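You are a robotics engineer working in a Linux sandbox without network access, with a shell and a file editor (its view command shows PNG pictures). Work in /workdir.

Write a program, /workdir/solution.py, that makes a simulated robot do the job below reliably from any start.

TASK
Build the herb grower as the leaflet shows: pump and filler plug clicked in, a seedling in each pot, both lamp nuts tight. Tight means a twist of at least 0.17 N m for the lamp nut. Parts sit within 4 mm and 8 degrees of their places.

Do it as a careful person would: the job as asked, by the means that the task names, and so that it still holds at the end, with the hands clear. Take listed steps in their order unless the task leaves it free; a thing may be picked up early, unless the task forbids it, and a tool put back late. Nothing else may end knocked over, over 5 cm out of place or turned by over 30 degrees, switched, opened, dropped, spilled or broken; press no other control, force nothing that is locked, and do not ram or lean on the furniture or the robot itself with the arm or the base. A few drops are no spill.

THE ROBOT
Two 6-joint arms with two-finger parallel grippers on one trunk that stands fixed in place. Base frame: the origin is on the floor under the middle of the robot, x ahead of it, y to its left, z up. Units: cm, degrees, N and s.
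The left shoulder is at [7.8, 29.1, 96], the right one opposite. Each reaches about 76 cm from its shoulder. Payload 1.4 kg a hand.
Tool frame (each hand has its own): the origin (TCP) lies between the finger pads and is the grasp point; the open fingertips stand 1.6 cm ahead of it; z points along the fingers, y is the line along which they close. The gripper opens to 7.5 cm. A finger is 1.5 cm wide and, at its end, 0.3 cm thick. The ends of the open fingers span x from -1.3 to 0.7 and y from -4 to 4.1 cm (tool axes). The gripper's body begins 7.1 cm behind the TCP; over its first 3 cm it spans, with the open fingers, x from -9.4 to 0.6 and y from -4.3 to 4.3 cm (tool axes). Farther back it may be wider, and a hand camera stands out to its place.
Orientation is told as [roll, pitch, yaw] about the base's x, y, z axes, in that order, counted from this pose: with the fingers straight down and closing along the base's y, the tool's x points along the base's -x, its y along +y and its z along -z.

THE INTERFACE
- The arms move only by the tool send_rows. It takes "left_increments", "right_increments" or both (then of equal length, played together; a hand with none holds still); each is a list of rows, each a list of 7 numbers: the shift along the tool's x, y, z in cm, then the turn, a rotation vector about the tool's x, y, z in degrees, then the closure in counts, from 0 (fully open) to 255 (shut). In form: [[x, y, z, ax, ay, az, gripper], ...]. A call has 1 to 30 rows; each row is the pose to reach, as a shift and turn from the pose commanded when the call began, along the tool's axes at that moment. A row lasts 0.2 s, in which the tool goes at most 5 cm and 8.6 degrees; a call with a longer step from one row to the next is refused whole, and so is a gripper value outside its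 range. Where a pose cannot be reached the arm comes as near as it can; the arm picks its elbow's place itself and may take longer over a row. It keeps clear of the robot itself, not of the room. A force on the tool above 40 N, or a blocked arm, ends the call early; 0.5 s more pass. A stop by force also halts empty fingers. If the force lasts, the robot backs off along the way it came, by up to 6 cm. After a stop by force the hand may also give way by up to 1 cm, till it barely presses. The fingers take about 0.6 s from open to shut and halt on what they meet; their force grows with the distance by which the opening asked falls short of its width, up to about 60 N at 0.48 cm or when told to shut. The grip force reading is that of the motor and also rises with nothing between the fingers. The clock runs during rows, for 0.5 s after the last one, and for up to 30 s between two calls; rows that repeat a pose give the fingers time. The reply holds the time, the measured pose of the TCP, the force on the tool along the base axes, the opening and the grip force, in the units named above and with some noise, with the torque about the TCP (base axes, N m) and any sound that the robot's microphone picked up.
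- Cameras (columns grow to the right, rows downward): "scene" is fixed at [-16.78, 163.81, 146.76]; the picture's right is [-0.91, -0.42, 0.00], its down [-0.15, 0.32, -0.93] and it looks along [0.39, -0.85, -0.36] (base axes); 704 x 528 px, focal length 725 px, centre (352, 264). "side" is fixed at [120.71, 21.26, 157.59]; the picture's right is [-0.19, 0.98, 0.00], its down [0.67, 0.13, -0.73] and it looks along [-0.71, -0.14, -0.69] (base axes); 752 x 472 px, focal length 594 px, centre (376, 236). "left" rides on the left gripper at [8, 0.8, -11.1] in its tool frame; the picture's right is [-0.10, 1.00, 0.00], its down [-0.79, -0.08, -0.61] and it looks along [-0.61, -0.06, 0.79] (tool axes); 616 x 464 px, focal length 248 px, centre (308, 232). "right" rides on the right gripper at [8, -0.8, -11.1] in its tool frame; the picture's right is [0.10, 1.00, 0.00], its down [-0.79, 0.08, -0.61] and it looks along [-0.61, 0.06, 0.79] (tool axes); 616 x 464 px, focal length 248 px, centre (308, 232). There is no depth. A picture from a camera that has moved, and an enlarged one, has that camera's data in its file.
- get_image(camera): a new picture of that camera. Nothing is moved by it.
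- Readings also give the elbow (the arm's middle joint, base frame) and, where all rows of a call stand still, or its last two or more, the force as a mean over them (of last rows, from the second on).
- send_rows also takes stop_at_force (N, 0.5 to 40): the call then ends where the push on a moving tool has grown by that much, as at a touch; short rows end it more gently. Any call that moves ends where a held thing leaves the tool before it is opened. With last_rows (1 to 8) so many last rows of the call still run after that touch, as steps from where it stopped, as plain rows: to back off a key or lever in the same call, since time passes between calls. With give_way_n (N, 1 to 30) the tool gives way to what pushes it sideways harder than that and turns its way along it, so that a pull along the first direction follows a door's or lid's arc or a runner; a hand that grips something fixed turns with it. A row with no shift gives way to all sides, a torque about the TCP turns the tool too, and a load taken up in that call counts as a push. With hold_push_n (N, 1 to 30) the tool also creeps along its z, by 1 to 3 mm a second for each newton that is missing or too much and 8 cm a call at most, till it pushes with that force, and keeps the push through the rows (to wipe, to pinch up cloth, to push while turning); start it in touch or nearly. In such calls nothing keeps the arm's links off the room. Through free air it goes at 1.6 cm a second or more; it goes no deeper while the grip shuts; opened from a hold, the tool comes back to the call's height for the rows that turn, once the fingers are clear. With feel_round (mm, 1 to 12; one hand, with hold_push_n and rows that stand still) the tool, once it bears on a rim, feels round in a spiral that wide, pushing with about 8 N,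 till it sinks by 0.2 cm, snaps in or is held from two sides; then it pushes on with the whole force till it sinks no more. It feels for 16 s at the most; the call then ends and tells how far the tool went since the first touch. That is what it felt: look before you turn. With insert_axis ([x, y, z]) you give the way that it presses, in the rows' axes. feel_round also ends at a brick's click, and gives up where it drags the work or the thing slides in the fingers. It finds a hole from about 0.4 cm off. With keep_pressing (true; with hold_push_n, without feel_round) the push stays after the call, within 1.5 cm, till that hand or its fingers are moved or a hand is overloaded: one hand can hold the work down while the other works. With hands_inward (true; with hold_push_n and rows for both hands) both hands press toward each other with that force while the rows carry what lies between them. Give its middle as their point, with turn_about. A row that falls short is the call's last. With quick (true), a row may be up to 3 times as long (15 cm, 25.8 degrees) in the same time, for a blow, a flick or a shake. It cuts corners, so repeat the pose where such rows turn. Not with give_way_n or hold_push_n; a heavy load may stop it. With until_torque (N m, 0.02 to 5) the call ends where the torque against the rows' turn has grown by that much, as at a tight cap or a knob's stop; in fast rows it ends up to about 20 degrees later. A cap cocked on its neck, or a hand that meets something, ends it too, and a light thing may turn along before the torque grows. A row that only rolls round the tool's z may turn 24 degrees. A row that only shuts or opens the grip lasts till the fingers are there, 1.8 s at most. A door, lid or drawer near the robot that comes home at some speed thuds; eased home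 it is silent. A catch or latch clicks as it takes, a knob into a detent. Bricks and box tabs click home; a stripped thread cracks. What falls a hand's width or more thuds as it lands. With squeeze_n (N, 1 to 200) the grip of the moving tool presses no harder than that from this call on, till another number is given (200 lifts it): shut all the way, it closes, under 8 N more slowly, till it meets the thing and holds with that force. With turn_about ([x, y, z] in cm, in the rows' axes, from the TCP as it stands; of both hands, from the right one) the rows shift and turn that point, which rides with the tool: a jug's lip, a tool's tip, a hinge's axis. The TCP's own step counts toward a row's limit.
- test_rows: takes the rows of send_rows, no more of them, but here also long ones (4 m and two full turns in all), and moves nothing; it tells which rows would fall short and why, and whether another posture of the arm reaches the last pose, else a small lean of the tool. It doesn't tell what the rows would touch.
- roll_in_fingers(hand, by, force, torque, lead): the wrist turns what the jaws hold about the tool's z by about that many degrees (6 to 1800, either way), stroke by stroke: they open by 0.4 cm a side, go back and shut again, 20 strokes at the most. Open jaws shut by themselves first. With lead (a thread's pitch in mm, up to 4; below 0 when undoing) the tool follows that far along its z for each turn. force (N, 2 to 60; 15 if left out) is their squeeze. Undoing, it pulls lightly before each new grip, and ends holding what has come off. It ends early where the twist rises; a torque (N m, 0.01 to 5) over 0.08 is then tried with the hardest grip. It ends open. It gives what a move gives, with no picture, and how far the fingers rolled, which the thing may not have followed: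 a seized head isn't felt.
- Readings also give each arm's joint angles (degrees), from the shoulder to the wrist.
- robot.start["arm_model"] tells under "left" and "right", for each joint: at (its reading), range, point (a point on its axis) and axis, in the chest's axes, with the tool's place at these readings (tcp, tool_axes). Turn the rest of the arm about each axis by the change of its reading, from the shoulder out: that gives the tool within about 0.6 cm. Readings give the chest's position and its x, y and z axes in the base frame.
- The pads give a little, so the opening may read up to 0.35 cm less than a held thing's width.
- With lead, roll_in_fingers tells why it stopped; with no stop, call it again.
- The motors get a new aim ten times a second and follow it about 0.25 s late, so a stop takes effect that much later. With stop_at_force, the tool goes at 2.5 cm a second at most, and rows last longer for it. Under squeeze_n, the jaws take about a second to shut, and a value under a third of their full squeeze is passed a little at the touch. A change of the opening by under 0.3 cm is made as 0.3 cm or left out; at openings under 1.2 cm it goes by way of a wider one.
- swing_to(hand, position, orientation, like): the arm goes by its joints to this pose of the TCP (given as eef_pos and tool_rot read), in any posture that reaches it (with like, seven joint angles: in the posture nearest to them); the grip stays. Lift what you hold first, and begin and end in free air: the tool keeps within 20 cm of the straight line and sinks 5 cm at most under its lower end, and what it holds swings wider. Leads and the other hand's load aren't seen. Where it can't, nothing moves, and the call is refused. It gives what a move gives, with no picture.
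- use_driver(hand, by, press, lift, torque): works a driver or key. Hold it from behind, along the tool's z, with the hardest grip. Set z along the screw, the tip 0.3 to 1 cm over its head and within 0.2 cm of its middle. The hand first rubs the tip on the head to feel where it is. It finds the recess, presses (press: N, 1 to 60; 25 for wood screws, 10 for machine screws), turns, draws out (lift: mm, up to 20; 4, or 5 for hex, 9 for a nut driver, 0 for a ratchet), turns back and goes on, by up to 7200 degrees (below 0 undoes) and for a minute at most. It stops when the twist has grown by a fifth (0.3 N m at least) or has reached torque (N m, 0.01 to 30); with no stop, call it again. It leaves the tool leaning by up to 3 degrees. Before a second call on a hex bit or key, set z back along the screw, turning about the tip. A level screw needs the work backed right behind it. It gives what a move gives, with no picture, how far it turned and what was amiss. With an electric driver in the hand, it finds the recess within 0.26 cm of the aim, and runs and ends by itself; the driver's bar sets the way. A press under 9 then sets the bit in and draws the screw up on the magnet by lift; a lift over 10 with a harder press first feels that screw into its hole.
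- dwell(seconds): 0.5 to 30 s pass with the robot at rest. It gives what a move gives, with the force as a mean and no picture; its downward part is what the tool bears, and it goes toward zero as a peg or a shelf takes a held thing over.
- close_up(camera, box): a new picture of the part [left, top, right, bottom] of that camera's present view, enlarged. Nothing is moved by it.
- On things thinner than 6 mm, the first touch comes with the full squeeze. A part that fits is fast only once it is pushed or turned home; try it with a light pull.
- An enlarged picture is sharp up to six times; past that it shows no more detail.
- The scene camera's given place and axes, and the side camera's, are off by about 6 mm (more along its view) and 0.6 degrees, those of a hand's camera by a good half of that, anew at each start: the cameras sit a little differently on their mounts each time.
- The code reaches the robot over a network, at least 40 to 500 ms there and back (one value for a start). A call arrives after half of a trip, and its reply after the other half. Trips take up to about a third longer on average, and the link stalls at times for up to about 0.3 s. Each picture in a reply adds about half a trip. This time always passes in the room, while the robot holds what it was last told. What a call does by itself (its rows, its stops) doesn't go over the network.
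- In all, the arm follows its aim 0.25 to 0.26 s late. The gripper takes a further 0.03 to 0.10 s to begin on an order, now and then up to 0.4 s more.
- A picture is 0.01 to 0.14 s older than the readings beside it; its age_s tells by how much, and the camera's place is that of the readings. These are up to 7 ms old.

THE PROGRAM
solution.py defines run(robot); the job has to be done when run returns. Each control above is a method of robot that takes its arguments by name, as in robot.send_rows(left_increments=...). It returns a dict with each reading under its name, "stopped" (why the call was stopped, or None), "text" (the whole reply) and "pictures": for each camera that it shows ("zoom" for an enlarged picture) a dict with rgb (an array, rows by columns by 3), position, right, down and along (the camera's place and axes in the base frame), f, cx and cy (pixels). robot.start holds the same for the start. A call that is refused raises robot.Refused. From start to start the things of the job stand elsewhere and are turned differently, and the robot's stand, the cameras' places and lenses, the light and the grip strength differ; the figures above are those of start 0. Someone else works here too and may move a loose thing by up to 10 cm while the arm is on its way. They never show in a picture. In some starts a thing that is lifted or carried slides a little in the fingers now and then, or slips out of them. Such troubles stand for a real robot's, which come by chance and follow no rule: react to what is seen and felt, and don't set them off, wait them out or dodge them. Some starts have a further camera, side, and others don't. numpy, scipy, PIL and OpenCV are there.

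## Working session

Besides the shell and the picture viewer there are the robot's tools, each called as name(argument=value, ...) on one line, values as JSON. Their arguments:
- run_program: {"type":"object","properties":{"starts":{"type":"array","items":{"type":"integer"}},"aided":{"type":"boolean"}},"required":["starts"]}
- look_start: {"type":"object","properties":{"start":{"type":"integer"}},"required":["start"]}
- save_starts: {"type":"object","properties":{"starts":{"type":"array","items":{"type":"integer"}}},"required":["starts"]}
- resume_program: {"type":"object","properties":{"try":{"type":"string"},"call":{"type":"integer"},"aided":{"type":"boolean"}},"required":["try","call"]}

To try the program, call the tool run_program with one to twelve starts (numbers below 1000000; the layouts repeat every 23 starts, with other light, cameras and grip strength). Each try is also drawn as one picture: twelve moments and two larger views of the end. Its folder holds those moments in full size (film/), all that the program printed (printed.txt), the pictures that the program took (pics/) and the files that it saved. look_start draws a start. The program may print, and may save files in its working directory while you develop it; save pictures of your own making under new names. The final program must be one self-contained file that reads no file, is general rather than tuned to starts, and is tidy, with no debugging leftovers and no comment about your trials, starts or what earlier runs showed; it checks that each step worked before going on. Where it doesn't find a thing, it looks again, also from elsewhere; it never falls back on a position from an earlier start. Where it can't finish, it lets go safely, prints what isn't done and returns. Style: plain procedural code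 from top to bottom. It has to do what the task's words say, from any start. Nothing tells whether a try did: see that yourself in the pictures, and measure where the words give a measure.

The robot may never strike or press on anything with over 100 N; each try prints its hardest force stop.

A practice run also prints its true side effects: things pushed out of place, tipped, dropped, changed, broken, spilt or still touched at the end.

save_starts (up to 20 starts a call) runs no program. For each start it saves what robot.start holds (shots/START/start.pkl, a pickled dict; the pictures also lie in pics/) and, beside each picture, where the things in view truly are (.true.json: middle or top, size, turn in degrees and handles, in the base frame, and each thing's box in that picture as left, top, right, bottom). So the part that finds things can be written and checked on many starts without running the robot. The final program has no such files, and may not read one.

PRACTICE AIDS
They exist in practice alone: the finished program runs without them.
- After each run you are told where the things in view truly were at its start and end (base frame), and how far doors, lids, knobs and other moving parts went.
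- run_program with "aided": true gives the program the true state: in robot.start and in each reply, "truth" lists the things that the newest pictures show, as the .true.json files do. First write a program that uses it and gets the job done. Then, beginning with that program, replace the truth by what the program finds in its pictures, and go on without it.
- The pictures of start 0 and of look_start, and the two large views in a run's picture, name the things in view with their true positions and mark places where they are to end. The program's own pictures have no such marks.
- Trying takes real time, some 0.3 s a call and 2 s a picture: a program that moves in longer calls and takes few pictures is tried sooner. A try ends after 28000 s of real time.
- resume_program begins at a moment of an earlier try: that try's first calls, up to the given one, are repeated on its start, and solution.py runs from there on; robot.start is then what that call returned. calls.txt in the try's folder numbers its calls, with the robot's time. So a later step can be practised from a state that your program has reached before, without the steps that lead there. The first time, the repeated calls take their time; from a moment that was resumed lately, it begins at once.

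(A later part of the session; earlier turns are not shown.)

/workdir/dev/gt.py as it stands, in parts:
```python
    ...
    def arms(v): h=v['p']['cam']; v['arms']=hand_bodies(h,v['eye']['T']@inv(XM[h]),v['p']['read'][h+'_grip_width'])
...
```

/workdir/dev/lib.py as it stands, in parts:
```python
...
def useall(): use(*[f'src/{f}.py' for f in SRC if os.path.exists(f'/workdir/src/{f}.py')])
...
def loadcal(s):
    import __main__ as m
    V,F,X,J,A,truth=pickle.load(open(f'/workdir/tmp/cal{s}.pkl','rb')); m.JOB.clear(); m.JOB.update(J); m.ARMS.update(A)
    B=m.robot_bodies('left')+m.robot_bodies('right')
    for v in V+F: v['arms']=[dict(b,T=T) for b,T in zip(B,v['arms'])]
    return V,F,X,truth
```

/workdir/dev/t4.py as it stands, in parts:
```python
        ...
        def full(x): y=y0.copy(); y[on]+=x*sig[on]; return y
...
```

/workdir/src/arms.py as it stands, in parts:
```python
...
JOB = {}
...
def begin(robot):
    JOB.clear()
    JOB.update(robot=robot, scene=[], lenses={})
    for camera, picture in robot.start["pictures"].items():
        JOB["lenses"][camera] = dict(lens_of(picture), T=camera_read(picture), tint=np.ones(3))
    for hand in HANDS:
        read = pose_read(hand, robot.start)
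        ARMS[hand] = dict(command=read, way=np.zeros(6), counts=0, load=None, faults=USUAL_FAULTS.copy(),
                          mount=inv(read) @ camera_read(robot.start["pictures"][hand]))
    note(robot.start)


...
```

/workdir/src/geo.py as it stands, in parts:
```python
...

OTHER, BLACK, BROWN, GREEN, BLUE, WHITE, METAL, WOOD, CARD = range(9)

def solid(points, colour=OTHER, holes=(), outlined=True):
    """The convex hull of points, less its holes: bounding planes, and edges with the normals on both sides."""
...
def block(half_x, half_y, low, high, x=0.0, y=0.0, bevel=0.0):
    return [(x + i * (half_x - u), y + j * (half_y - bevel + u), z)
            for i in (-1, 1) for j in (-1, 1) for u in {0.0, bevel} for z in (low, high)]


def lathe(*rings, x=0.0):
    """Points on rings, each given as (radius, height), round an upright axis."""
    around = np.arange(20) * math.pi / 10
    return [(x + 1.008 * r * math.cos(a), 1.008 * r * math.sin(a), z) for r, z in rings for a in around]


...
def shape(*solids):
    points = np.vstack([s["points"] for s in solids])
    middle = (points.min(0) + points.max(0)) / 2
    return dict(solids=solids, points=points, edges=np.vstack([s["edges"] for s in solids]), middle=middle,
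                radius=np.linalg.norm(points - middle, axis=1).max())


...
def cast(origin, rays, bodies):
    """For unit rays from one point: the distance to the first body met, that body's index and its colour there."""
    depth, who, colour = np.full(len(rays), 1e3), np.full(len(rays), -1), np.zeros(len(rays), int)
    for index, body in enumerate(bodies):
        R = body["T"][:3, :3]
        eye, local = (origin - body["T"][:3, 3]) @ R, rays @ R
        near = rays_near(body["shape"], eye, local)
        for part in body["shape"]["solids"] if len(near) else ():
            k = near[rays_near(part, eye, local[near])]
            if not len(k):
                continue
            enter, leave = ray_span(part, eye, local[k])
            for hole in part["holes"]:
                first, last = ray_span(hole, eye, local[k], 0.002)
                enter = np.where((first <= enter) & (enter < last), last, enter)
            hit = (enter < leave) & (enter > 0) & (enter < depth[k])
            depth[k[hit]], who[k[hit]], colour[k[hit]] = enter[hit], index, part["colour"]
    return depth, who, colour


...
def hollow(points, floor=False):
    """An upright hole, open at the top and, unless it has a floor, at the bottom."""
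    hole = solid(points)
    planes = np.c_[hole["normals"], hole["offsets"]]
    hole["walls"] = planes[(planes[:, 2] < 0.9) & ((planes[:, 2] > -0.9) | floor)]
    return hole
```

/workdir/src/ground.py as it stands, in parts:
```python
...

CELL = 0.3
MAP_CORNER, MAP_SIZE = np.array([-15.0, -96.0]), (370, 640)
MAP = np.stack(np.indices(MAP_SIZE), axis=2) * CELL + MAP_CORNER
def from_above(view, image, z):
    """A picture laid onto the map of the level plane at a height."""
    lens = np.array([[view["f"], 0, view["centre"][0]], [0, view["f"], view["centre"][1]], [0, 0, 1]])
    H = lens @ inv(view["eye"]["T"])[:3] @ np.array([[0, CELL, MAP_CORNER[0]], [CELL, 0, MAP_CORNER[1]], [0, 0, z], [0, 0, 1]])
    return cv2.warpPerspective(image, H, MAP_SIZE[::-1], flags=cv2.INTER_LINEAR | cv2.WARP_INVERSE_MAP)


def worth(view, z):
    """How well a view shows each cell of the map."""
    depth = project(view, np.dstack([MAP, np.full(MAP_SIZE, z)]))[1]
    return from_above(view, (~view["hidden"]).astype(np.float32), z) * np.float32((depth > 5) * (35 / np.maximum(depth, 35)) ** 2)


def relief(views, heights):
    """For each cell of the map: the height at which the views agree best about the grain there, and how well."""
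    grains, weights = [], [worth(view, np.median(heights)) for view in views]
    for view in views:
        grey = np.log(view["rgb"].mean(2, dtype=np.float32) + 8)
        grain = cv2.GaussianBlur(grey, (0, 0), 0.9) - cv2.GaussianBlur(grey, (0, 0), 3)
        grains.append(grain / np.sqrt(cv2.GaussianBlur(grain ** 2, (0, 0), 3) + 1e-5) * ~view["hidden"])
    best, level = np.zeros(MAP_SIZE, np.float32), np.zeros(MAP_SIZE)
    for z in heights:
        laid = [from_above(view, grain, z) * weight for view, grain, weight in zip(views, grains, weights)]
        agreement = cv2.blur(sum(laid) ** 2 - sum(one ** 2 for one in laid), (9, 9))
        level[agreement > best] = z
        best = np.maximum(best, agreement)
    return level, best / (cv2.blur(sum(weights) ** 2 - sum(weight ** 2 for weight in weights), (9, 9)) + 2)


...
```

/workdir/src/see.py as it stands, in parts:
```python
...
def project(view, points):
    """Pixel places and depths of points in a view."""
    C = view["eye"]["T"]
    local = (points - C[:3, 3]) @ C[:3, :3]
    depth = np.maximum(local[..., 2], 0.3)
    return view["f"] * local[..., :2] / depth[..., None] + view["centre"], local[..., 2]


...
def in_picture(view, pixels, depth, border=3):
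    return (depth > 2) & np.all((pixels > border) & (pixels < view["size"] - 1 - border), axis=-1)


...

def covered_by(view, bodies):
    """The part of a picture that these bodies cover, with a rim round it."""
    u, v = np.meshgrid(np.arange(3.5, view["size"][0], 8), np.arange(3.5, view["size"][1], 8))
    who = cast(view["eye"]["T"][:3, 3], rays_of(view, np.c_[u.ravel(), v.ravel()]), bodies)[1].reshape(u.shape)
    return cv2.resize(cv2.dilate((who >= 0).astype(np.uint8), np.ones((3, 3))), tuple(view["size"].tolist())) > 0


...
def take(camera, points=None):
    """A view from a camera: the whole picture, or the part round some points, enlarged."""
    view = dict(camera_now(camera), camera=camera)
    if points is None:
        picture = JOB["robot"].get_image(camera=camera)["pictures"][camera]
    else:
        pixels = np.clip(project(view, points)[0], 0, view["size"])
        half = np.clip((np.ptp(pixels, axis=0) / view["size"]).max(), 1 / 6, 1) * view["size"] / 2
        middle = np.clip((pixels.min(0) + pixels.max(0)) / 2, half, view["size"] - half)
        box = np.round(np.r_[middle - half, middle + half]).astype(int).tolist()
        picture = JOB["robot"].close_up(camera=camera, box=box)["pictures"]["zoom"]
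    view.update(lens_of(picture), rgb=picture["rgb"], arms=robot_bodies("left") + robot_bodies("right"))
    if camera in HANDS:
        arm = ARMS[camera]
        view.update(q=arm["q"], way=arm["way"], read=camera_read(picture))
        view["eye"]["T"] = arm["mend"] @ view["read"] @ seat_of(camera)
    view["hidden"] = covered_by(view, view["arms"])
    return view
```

View /workdir/tmp/g.png

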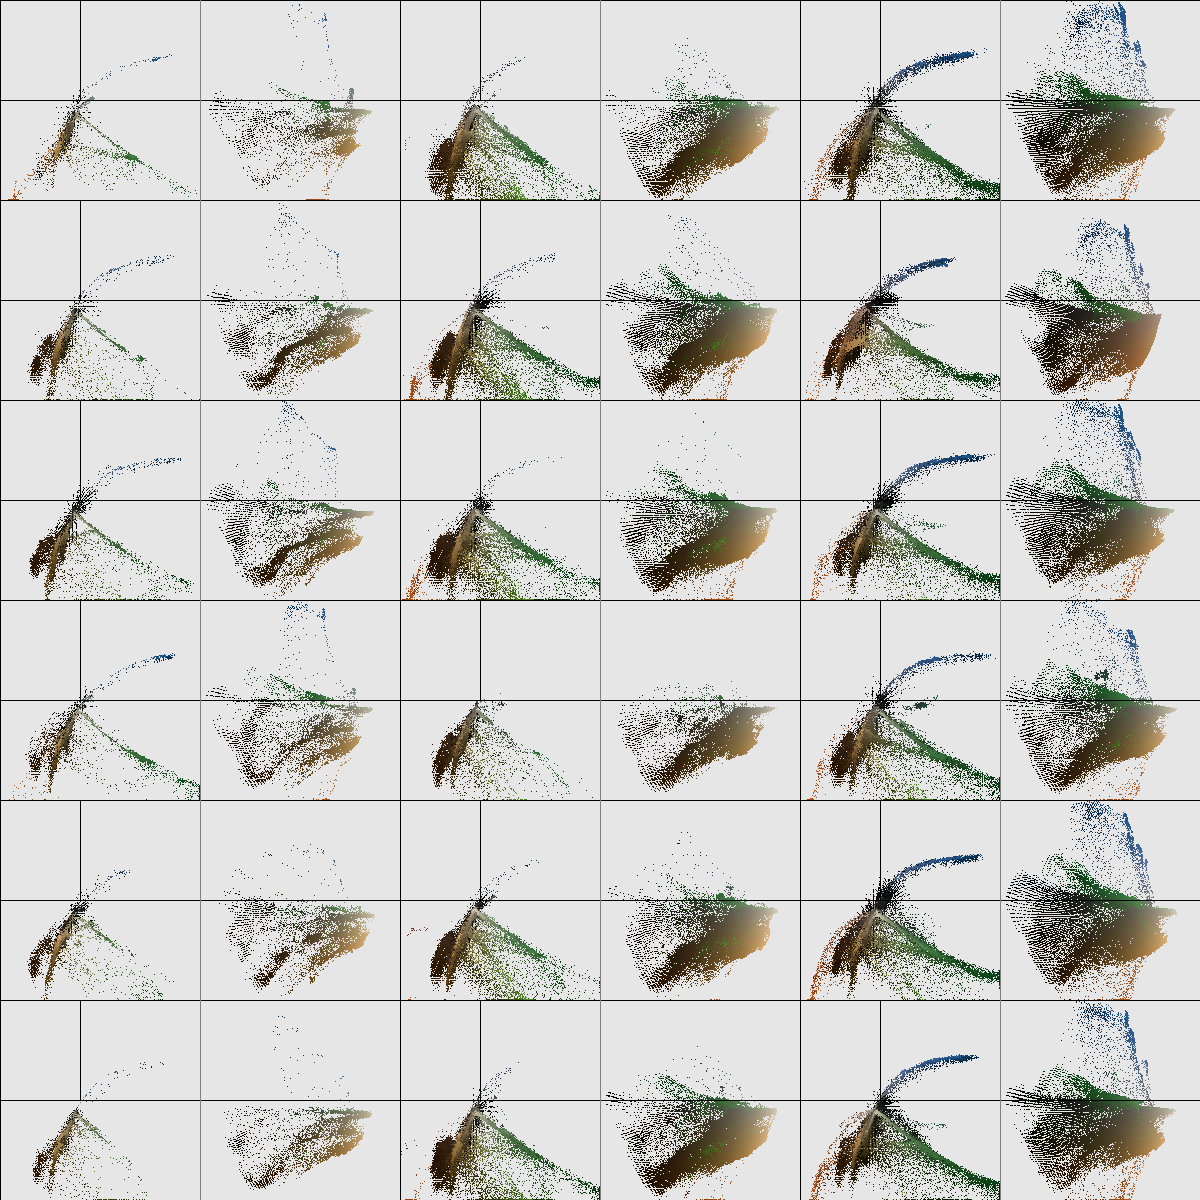

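```bash
cd /workdir; cat > src/parts.py <<'E'


# ---------------------------------------------------------------- the kit

SOCKETS = (-15.2, 15.2)
POT_HOLES = (-10.6, -5.2, 5.2, 10.6)

SHAPES = dict(
    tank=shape(solid(block(13.87, 4.96, 0, 6.0, bevel=0.25), WHITE, [hollow(block(13.62, 4.72, 0.4, 6.0), True)]),
               *[solid(block(1.24, 1.24, 0, 5.55, x=x), WHITE, [hollow(block(0.76, 0.76, 2.0, 5.55, x=x), True)])
                 for x in SOCKETS],
               solid(lathe((1.77, 0.4), (1.77, 1.2)), GREEN, [hollow(lathe((1.45, 0.4), (1.45, 1.2)))])),
    deck=shape(solid(block(13.9, 5.0, 0.7, 1.03), GREEN, [hollow(lathe((1.94, 0.7), (1.94, 1.03), x=x)) for x in POT_HOLES]),
               solid(block(13.4, 4.5, 0, 0.7), GREEN, [hollow(block(13.2, 4.3, 0, 0.7))]),
               solid(lathe((1.49, 1.03), (1.49, 3.07)), GREEN, [hollow(lathe((1.0, 1.03), (1.0, 3.07)))])),
    bar=shape(solid(block(16.8, 1.9, 0, 1.28), WHITE, [hollow(lathe((0.41, 0), (0.41, 1.28), x=x)) for x in SOCKETS]),
              solid(block(10.95, 0.78, 1.28, 1.55), GREEN)),
    post=shape(solid(block(0.69, 0.69, 0, 14.95), METAL), solid(lathe((0.29, 14.95), (0.29, 17.15)), METAL)),
    pot=shape(solid(lathe((1.35, 0), (1.83, 3.18)), BLACK, [hollow(lathe((1.2, 0.3), (1.65, 3.18)), True)]),
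              solid(lathe((2.29, 3.18), (2.29, 4.28)), BLACK, [hollow(lathe((1.7, 3.18), (1.7, 4.28)))])),
    pump=shape(solid(lathe((1.39, 0), (1.39, 2.4)), BLACK), solid(lathe((1.22, 2.4), (1.22, 3.95)), BLACK),
               solid(lathe((0.38, 3.95), (0.38, 4.47)), BLUE)),
    seedling=shape(solid(lathe((0.95, 0), (1.47, 2.8), (1.49, 4.8)), BROWN)),
    plug=shape(solid(lathe((0.88, 0), (0.88, 0.6)), BLUE), solid(lathe((1.45, 0.6), (1.45, 1.8)), BLUE)),
    nut=shape(solid(lathe((1.18, 0), (1.18, 1.2)), GREEN, [hollow(lathe((0.32, 0), (0.32, 1.2)))])))

COUNTS = dict(tank=1, deck=1, bar=1, post=2, pot=4, pump=1, seedling=4, plug=1, nut=2)
E
python - <<'E'
s=open('/workdir/src/geo.py').read()
s=s.replace("OTHER, BLACK, BROWN, GREEN, BLUE, WHITE, METAL, WOOD, CARD = range(9)","BLACK, BROWN, GREEN, BLUE, WHITE, METAL, WOOD, OTHER = range(8)").replace("np.full(len(rays), -1), np.zeros(len(rays), int)","np.full(len(rays), -1), np.full(len(rays), OTHER)")
open('/workdir/src/geo.py','w').write(s)
s=open('/workdir/src/see.py').read()
s=s.replace('''def covered_by(''','''def ramp(values, nought, full):
    return np.clip((values - nought) / (full - nought), 0, 1)


def colours_of(rgb):
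    """How well balanced pixels suit each of the named colours, from 0 to 1, along a last axis."""
    r, g, b = np.moveaxis(np.log(rgb + np.float32(12)), -1, 0)
    light = (r + g + b) / 3
    leaf = ramp(g - r, 0.05, 0.2) * ramp(g - b, 0.08, 0.25)
    blue = ramp(b - r, 0.3, 0.6) * ramp(b - g, 0.12, 0.3)
    plain = (1 - leaf) * (1 - blue)
    return np.stack([plain * ramp(light, 4.45, 4.0) * ramp(b - r, -0.55, -0.25),
                     ramp(light, 4.5, 4.1) * ramp(b - r, -0.15, -0.35) * ramp(g - r, -0.1, -0.22),
                     leaf * ramp(b - r, -0.5, -0.25),
                     blue,
                     plain * ramp(light, 4.2, 4.7) * ramp(b - r, -0.26, -0.13),
                     plain * ramp(light, 3.8, 4.2) * ramp(b - r, -0.36, -0.16),
                     plain * ramp(light, 3.9, 4.4) * ramp(b - r, -0.13, -0.28),
                     np.ones_like(light)], axis=-1)


def balance(view):
    """Take the camera's brightness and colour cast out of a view."""
    view["balanced"] = cv2.GaussianBlur(view["rgb"] * np.float32(JOB["lenses"][view["camera"]]["gain"]), (0, 0), 0.6)


def covered_by(''').replace('''view["arms"])
    return view''','''view["arms"])
    balance(view)
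    return view''')
open('/workdir/src/see.py','w').write(s)
s=open('/workdir/src/arms.py').read().replace("tint=np.ones(3)","gain=np.ones(3)")
open('/workdir/src/arms.py','w').write(s)
E
cat >> src/ground.py <<'E'


def learn_gains(views):
    """Set each camera's gains so that the table's wood looks alike in all of them."""
    for camera, lens in JOB["lenses"].items():
        seen = [WOOD_RGB[None]]
        for view in (view for view in views if view["camera"] == camera):
            pixels, depth = project(view, JOB["wood"])
            u, v = pixels[in_picture(view, pixels, depth)].astype(int).T
            seen.append(view["rgb"][v, u][~view["hidden"][v, u]])
        lens["gain"] = WOOD_RGB / np.percentile(np.vstack(seen), 35, axis=0)
    for view in views:
        balance(view)


def colour_maps(views, heights):
    """For each height and cell of the map, how far the views agree on each colour there."""
    maps, total = np.zeros((len(heights), *MAP_SIZE, 8), np.float32), 0.05
    for view in views:
        colours = colours_of(view["balanced"]) * ~view["hidden"][..., None]
        halves = [np.ascontiguousarray(half) for half in np.dsplit(colours, 2)]
        weight = sharpness(view, np.mean(heights))[..., None]
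        for layer, z in zip(maps, heights):
            layer += np.dstack([from_above(view, half, z) for half in halves]) * weight
    return maps / (maps[..., OTHER:] + 0.25)
E
python - <<'E'
s=open('/workdir/src/ground.py').read()
s=s.replace('''def worth(view, z):
    """How well a view shows each cell of the map."""
    depth = project(view, np.dstack([MAP, np.full(MAP_SIZE, z)]))[1]
    return from_above(view, (~view["hidden"]).astype(np.float32), z) * np.float32((depth > 5) * (35 / np.maximum(depth, 35)) ** 2)
''','''def sharpness(view, z):
    """How well a view would show each cell of the map, from 0 to 1."""
    C = view["eye"]["T"]
    depth = (MAP - C[:2, 3]) @ C[:2, 2] + (z - C[2, 3]) * C[2, 2]
    return np.float32((depth > 5) / np.maximum(7 * depth / view["f"], 1) ** 2)
''').replace('''    grains, weights = [], [worth(view, np.median(heights)) for view in views]
    for view in views:
''','''    grains, weights = [], []
    for view in views:
        weights.append(from_above(view, np.float32(~view["hidden"]), np.mean(heights)) * sharpness(view, np.mean(heights)))
''').replace("CELL = 0.3\n","WOOD_RGB = np.array([193.0, 161.0, 108.0])\nCELL = 0.3\n").replace("maps, total = np.zeros((len(heights), *MAP_SIZE, 8), np.float32), 0.05","maps = np.zeros((len(heights), *MAP_SIZE, 8), np.float32)")
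open('/workdir/src/ground.py','w').write(s)
E
cat > dev/t7.py <<'E'
from lib import *
useall()
PAL=np.array([[255,0,255],[0,60,255],[0,255,0],[255,80,0],[200,200,200],[55,55,0],[0,60,70],[0,0,0]],np.float32)
rows=[]
for s in sys.argv[1:]:
    V,F,X,truth=loadcal(s); learn_gains(V+F); t=time.time()
    M=colour_maps(V,JOB['table']+np.array([1.2,3,6.5])); print(time.time()-t)
    a,b=(20,340) if s=='5' else (130,330)
    rows.append(np.hstack([np.clip(m[a:b,(300 if s in('5','21') else 130):][:,:420]**2@PAL,0,255).astype(np.uint8) for m in M]))
w=max(r.shape[1] for r in rows)
cv2.imwrite('tmp/g.png',cv2.resize(np.vstack([np.pad(r,((0,0),(0,w-r.shape[1]),(0,0))) for r in rows]),None,fx=1.25,fy=1.25))
E
rm -f tmp/g.png; OMP_NUM_THREADS=1 python dev/t7.py 3 12 21 5
```

```text
5.0129477977752686
4.519458055496216
4.5009605884552
3.7843005657196045
```

View /workdir/tmp/g.png

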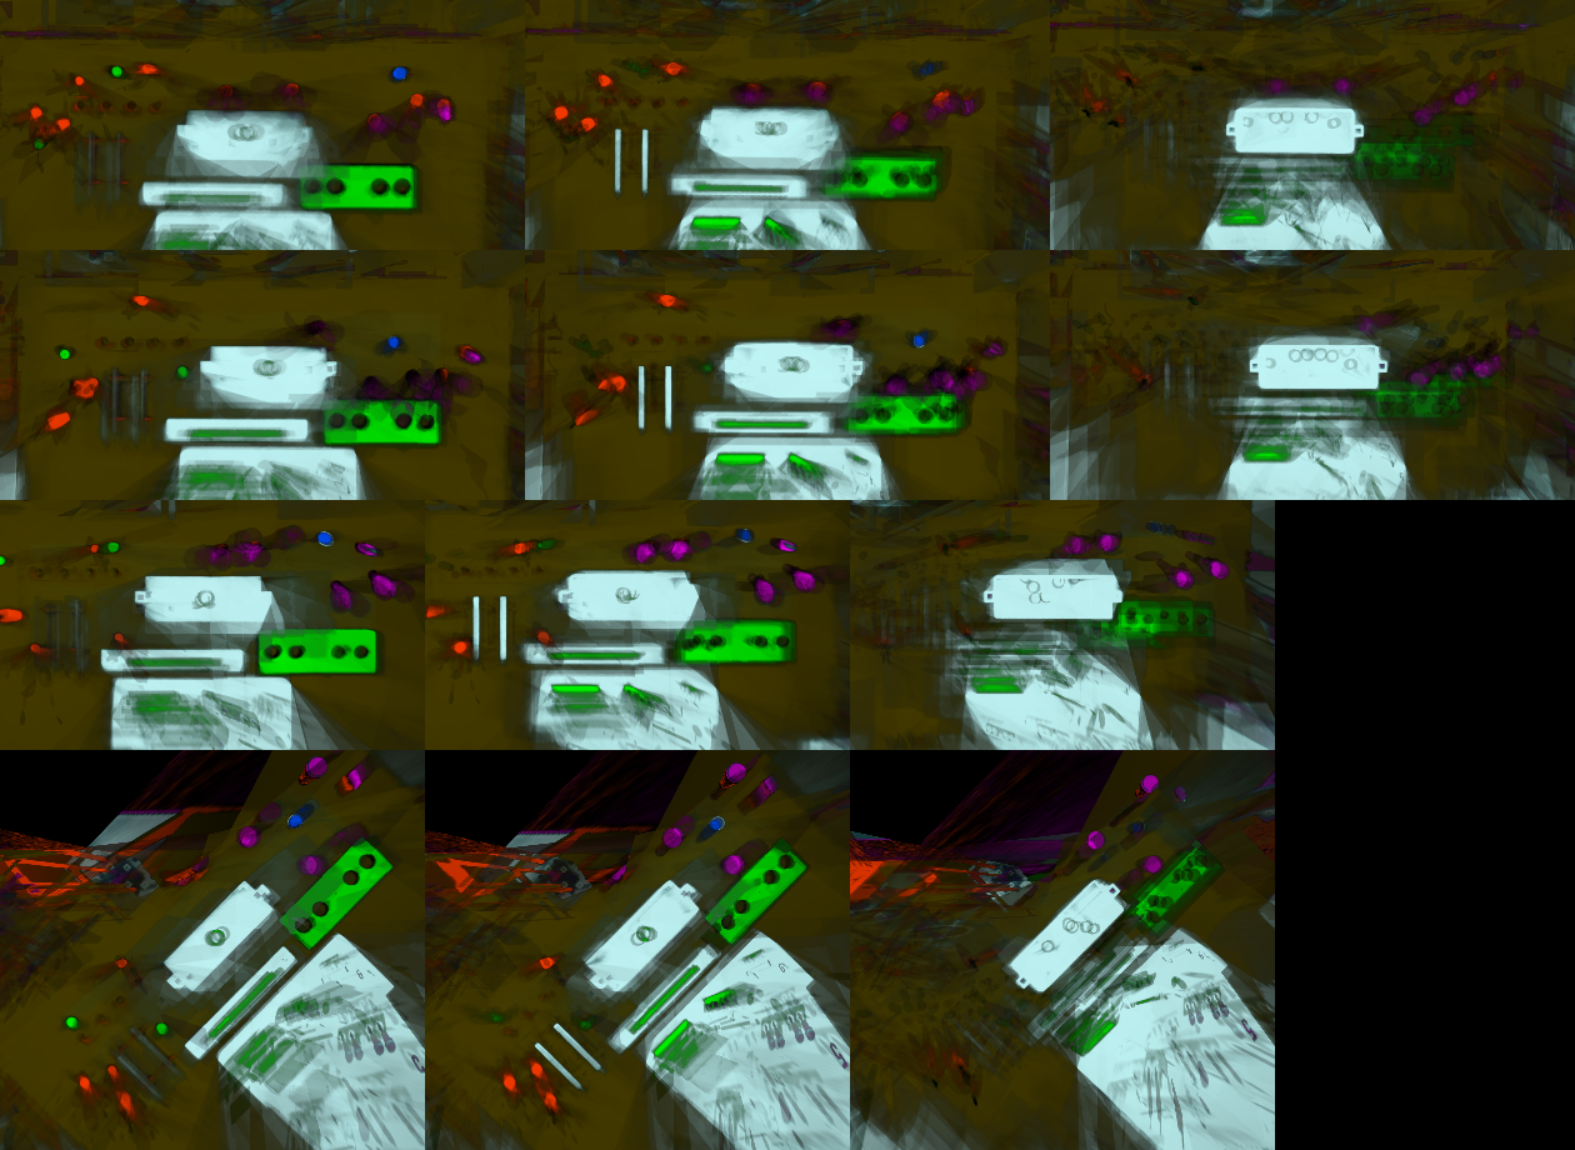

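```bash
cd /workdir && ls . src dev && wc -l src/*.py && cat src/kin.py src/geo.py
```

```text
.:
dev
pics
runs
shots
solution.py
src
start0
tmp

dev:
barreach.py
design.py
dims.py
dims2.py
e1.py
e2.py
e3.py
e4.py
e5.py
expbase.py
fitj.py
free.py
gt.py
lib.py
mont.py
pba.py
pba2.py
pba3.py
s1.py
sfm.py
shapes0.py
survey.py
t1.py
t2.py
t3.py
t4.py
t5.py
t6.py
t7.py
tcal.py
track.py
truths.py
tsweep.py
wrap.py

src:
arms.py
calib.py
fit.py
geo.py
ground.py
hand.py
kin.py
parts.py
see.py
survey.py
  157 src/arms.py
  130 src/calib.py
  100 src/fit.py
  117 src/geo.py
   98 src/ground.py
   42 src/hand.py
  139 src/kin.py
   27 src/parts.py
   86 src/see.py
   19 src/survey.py
  915 total
import itertools
import math
import cv2
import numpy as np
from scipy import ndimage, sparse
from scipy.sparse.csgraph import connected_components
from scipy.spatial import ConvexHull
from scipy.spatial.transform import Rotation

# ---------------------------------------------------------------- poses

UP = np.array([0.0, 0.0, 1.0])


def unit(v):
    v = np.asarray(v, float)
    return v / (np.linalg.norm(v, axis=-1, keepdims=True) + 1e-12)


def turn(vector):
    """Rotation matrix of a rotation vector in degrees."""
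    return cv2.Rodrigues(np.radians(np.asarray(vector, float)))[0]


def turn_of(R):
    """Rotation vector, in degrees, of a rotation matrix."""
    return Rotation.from_matrix(R[:3, :3]).as_rotvec(degrees=True)


def pose(p=(0, 0, 0), R=None):
    T = np.eye(4)
    T[:3, 3] = p
    if R is not None:
        T[:3, :3] = R
    return T


def inv(T):
    return pose(-T[:3, :3].T @ T[:3, 3], T[:3, :3].T)


def apply(T, points):
    return np.asarray(points, float) @ T[:3, :3].T + T[:3, 3]


def shifted(T, by):
    return pose(T[:3, 3] + np.asarray(by, float), T[:3, :3])


def about(point, vector):
    """The motion that turns by a rotation vector about a point."""
    R = turn(vector)
    return pose(point - R @ point, R)


def between(A, B, s):
    return pose(A[:3, 3] * (1 - s) + B[:3, 3] * s, A[:3, :3] @ turn(s * turn_of(A[:3, :3].T @ B[:3, :3])))


def gap(A, B):
    """Distance and angle from one pose to another."""
    cosine = (np.sum(A[:3, :3] * B[:3, :3]) - 1) / 2
    return float(np.linalg.norm(A[:3, 3] - B[:3, 3])), math.degrees(math.acos(max(-1.0, min(1.0, cosine))))


def angle(a, b):
    return math.degrees(math.acos(max(-1.0, min(1.0, float(unit(a) @ unit(b))))))


# ---------------------------------------------------------------- the arms

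HANDS = ("left", "right")
SIDE = {"left": 1.0, "right": -1.0}
ARM_BASE = {"left": np.array([6.0, 30.0, 96.0]), "right": np.array([6.0, -30.0, 96.0])}
SHOULDER_OUT, UPPER_ARM, FOREARM, ELBOW_ZERO, WRIST, HAND, CRANK = 2.0, 26.4, 25.224, 13.76, 7.4, 16.63, 4.4
JOINT_LOW = np.array([-140.0, -88.0, 18.0, -88.0, -88.0, -118.0])
JOINT_HIGH = np.array([140.0, 118.0, 175.0, 88.0, 88.0, 118.0])
FINGERS_DOWN = np.diag([-1.0, 1.0, -1.0])


def tool_turn(heading, tilt=0.0, lean=0.0):
    """Fingers down, then leant about the heading, tilted toward it, with the camera on the side away from it."""
    return turn([0, 0, heading]) @ turn([lean, 0, 0]) @ turn([0, -tilt, 0]) @ FINGERS_DOWN


def joints_read(hand, reply):
    q = reply[hand + "_joint angles"]
    s = SIDE[hand]
    return np.array([-s * q[0], q[1], q[3], q[4], s * (q[5] - 90), s * q[6]])


def pose_read(hand, reply):
    R = Rotation.from_euler("xyz", reply[hand + "_tool_rot"], degrees=True).as_matrix() @ FINGERS_DOWN
    return pose(reply[hand + "_eef_pos"], R)


def chain(hand, q):
    """The tool's pose, and a point on each joint's axis with that axis."""
    a = np.radians(q)
    out = np.array([math.cos(a[0]), math.sin(a[0]), 0.0])
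    across = np.array([-out[1], out[0], 0.0])
    slopes = (a[1], a[1] + a[2] - math.radians(ELBOW_ZERO), a[1] + a[2] + a[3])
    upper, fore, link = [out * math.sin(s) + UP * math.cos(s) for s in slopes]
    shoulder = ARM_BASE[hand] + SHOULDER_OUT * out
    elbow = shoulder + UPPER_ARM * upper
    wrist = elbow + FOREARM * fore
    knuckle = wrist + WRIST * link
    ahead = -out * math.cos(slopes[2]) + UP * math.sin(slopes[2])
    z = link * math.cos(a[4]) + across * math.sin(a[4])
    side = across * math.cos(a[4]) - link * math.sin(a[4])
    x = -ahead * math.cos(a[5]) - side * math.sin(a[5])
    y = side * math.cos(a[5]) - ahead * math.sin(a[5])
    T = pose(knuckle + HAND * z + CRANK * x, np.array([x, y, z]).T)
    return T, np.array([ARM_BASE[hand], shoulder, elbow, wrist, knuckle, knuckle]), np.array([UP, across, across, across, ahead, -z])


def joints_for(hand, T, margin=0.0):
    """Joint angles that give a tool pose, or None where it is out of reach or range."""
    x, z = T[:3, 0], T[:3, 2]
    k = T[:3, 3] - HAND * z - CRANK * x - ARM_BASE[hand]
    azimuth = math.atan2(k[1], k[0])
    c, s = math.cos(azimuth), math.sin(azimuth)
    slope = math.atan2(z[0] * c + z[1] * s, z[2]) % (2 * math.pi)
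    swing = math.asin(max(-1.0, min(1.0, z[1] * c - z[0] * s)))
    r = math.hypot(k[0], k[1]) - SHOULDER_OUT - WRIST * math.sin(slope)
    h = k[2] - WRIST * math.cos(slope)
    cosine = (r * r + h * h - UPPER_ARM ** 2 - FOREARM ** 2) / (2 * UPPER_ARM * FOREARM)
    if abs(cosine) > 1:
        return None
    bend = math.acos(cosine)
    lift = math.atan2(r, h) - math.atan2(FOREARM * math.sin(bend), UPPER_ARM + FOREARM * math.cos(bend))
    x_out, x_across = x[0] * c + x[1] * s, x[1] * c - x[0] * s
    x_ahead = -x_out * math.cos(slope) + x[2] * math.sin(slope)
    x_side = x_across * math.cos(swing) - (x_out * math.sin(slope) + x[2] * math.cos(slope)) * math.sin(swing)
    elbow = bend + math.radians(ELBOW_ZERO)
    q = np.degrees([azimuth, lift, elbow, slope - lift - elbow, swing, math.atan2(-x_side, -x_ahead)])
    if np.any(q < JOINT_LOW + margin) or np.any(q > JOINT_HIGH - margin):
        return None
    return q


# ---------------------------------------------------------------- shapes made of convex solids

BLACK, BROWN, GREEN, BLUE, WHITE, METAL, WOOD, OTHER = range(8)


def solid(points, colour=OTHER, holes=(), outlined=True):
    """The convex hull of points, less its holes: bounding planes, and edges with the normals on both sides."""
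    points = np.asarray(points, float)
    hull = ConvexHull(points)
    edges = []
    for i, others in enumerate(hull.neighbors):
        for corner, j in enumerate(others):
            if i < j and hull.equations[i, :3] @ hull.equations[j, :3] < 0.99999:
                a, b = points[np.delete(hull.simplices[i], corner)]
                edges.append([a, b, hull.equations[i, :3], hull.equations[j, :3]])
    planes = np.unique(np.round(hull.equations, 6) + 0.0, axis=0)
    frame = np.array(edges)
    for hole in holes:
        for a, b, _, _ in hole["edges"]:
            depth = planes[:, :3] @ ((a + b) / 2) + planes[:, 3]
            if depth.max() > -1e-3:
                edges.append([a, b, planes[depth.argmax(), :3], np.zeros(3)])
    middle = (points.min(0) + points.max(0)) / 2
    return dict(points=points, normals=planes[:, :3], offsets=planes[:, 3], frame=frame, colour=colour, holes=holes,
                edges=np.array(edges)[:len(edges) * outlined], middle=middle,
                radius=np.linalg.norm(points - middle, axis=1).max())


def block(half_x, half_y, low, high, x=0.0, y=0.0, bevel=0.0):
    return [(x + i * (half_x - u), y + j * (half_y - bevel + u), z)
            for i in (-1, 1) for j in (-1, 1) for u in {0.0, bevel} for z in (low, high)]


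def lathe(*rings, x=0.0):
    """Points on rings, each given as (radius, height), round an upright axis."""
    around = np.arange(20) * math.pi / 10
    return [(x + 1.008 * r * math.cos(a), 1.008 * r * math.sin(a), z) for r, z in rings for a in around]


def along_edges(a, b, spacing):
    """Evenly spread points on the segments from a to b, and the segment that each lies on."""
    ends = np.cumsum(np.linalg.norm(b - a, axis=1) / spacing)
    starts = np.r_[0, ends[:-1]]
    marks = np.arange(0.5, ends[-1])
    which = np.searchsorted(ends, marks)
    share = (marks - starts[which]) / (ends - starts)[which]
    return a[which] + (b - a)[which] * share[:, None], which


def shape(*solids):
    points = np.vstack([s["points"] for s in solids])
    middle = (points.min(0) + points.max(0)) / 2
    return dict(solids=solids, points=points, edges=np.vstack([s["edges"] for s in solids]), middle=middle,
                radius=np.linalg.norm(points - middle, axis=1).max())


def ray_span(part, origin, rays, grow=0.0):
    """Where rays enter and leave a convex solid."""
    slope = rays @ part["normals"].T
    slope[slope == 0] = 1e-9
    t = (grow - part["normals"] @ origin - part["offsets"]) / slope
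    return np.where(slope < 0, t, -np.inf).max(1), np.where(slope > 0, t, np.inf).min(1)


def rays_near(part, origin, rays):
    to = part["middle"] - origin
    room = to @ to - part["radius"] ** 2
    return np.arange(len(rays)) if room < 0 else np.flatnonzero(rays @ to > math.sqrt(room))


def cast(origin, rays, bodies):
    """For unit rays from one point: the distance to the first body met, that body's index and its colour there."""
    depth, who, colour = np.full(len(rays), 1e3), np.full(len(rays), -1), np.full(len(rays), OTHER)
    for index, body in enumerate(bodies):
        R = body["T"][:3, :3]
        eye, local = (origin - body["T"][:3, 3]) @ R, rays @ R
        near = rays_near(body["shape"], eye, local)
        for part in body["shape"]["solids"] if len(near) else ():
            k = near[rays_near(part, eye, local[near])]
            if not len(k):
                continue
            enter, leave = ray_span(part, eye, local[k])
            for hole in part["holes"]:
                first, last = ray_span(hole, eye, local[k], 0.002)
                enter = np.where((first <= enter) & (enter < last), last, enter)
            hit = (enter < leave) & (enter > 0) & (enter < depth[k])
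            depth[k[hit]], who[k[hit]], colour[k[hit]] = enter[hit], index, part["colour"]
    return depth, who, colour


def clearances(points, bodies, most=3.0):
    """Each point's distance to the nearest body, negative inside one, told up to `most`."""
    room = np.full(len(points), float(most))
    middle = (points.min(0) + points.max(0)) / 2
    spread = np.linalg.norm(points.max(0) - middle)
    for body in bodies:
        if np.linalg.norm(apply(body["T"], body["shape"]["middle"]) - middle) > spread + body["shape"]["radius"] + most:
            continue
        local = (points - body["T"][:3, 3]) @ body["T"][:3, :3]
        for part in body["shape"]["solids"]:
            k = np.flatnonzero(((local - part["middle"]) ** 2).sum(1) < (part["radius"] + most) ** 2)
            if len(k):
                outside = (local[k] @ part["normals"].T + part["offsets"]).max(1)
                for hole in part["holes"]:
                    outside = np.maximum(outside, -(local[k] @ hole["walls"][:, :3].T + hole["walls"][:, 3]).max(1))
                room[k] = np.minimum(room[k], outside)
    return room


def hollow(points, floor=False):
    """An upright hole, open at the top and, unless it has a floor, at the bottom."""
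    hole = solid(points)
    planes = np.c_[hole["normals"], hole["offsets"]]
    hole["walls"] = planes[(planes[:, 2] < 0.9) & ((planes[:, 2] > -0.9) | floor)]
    return hole
```

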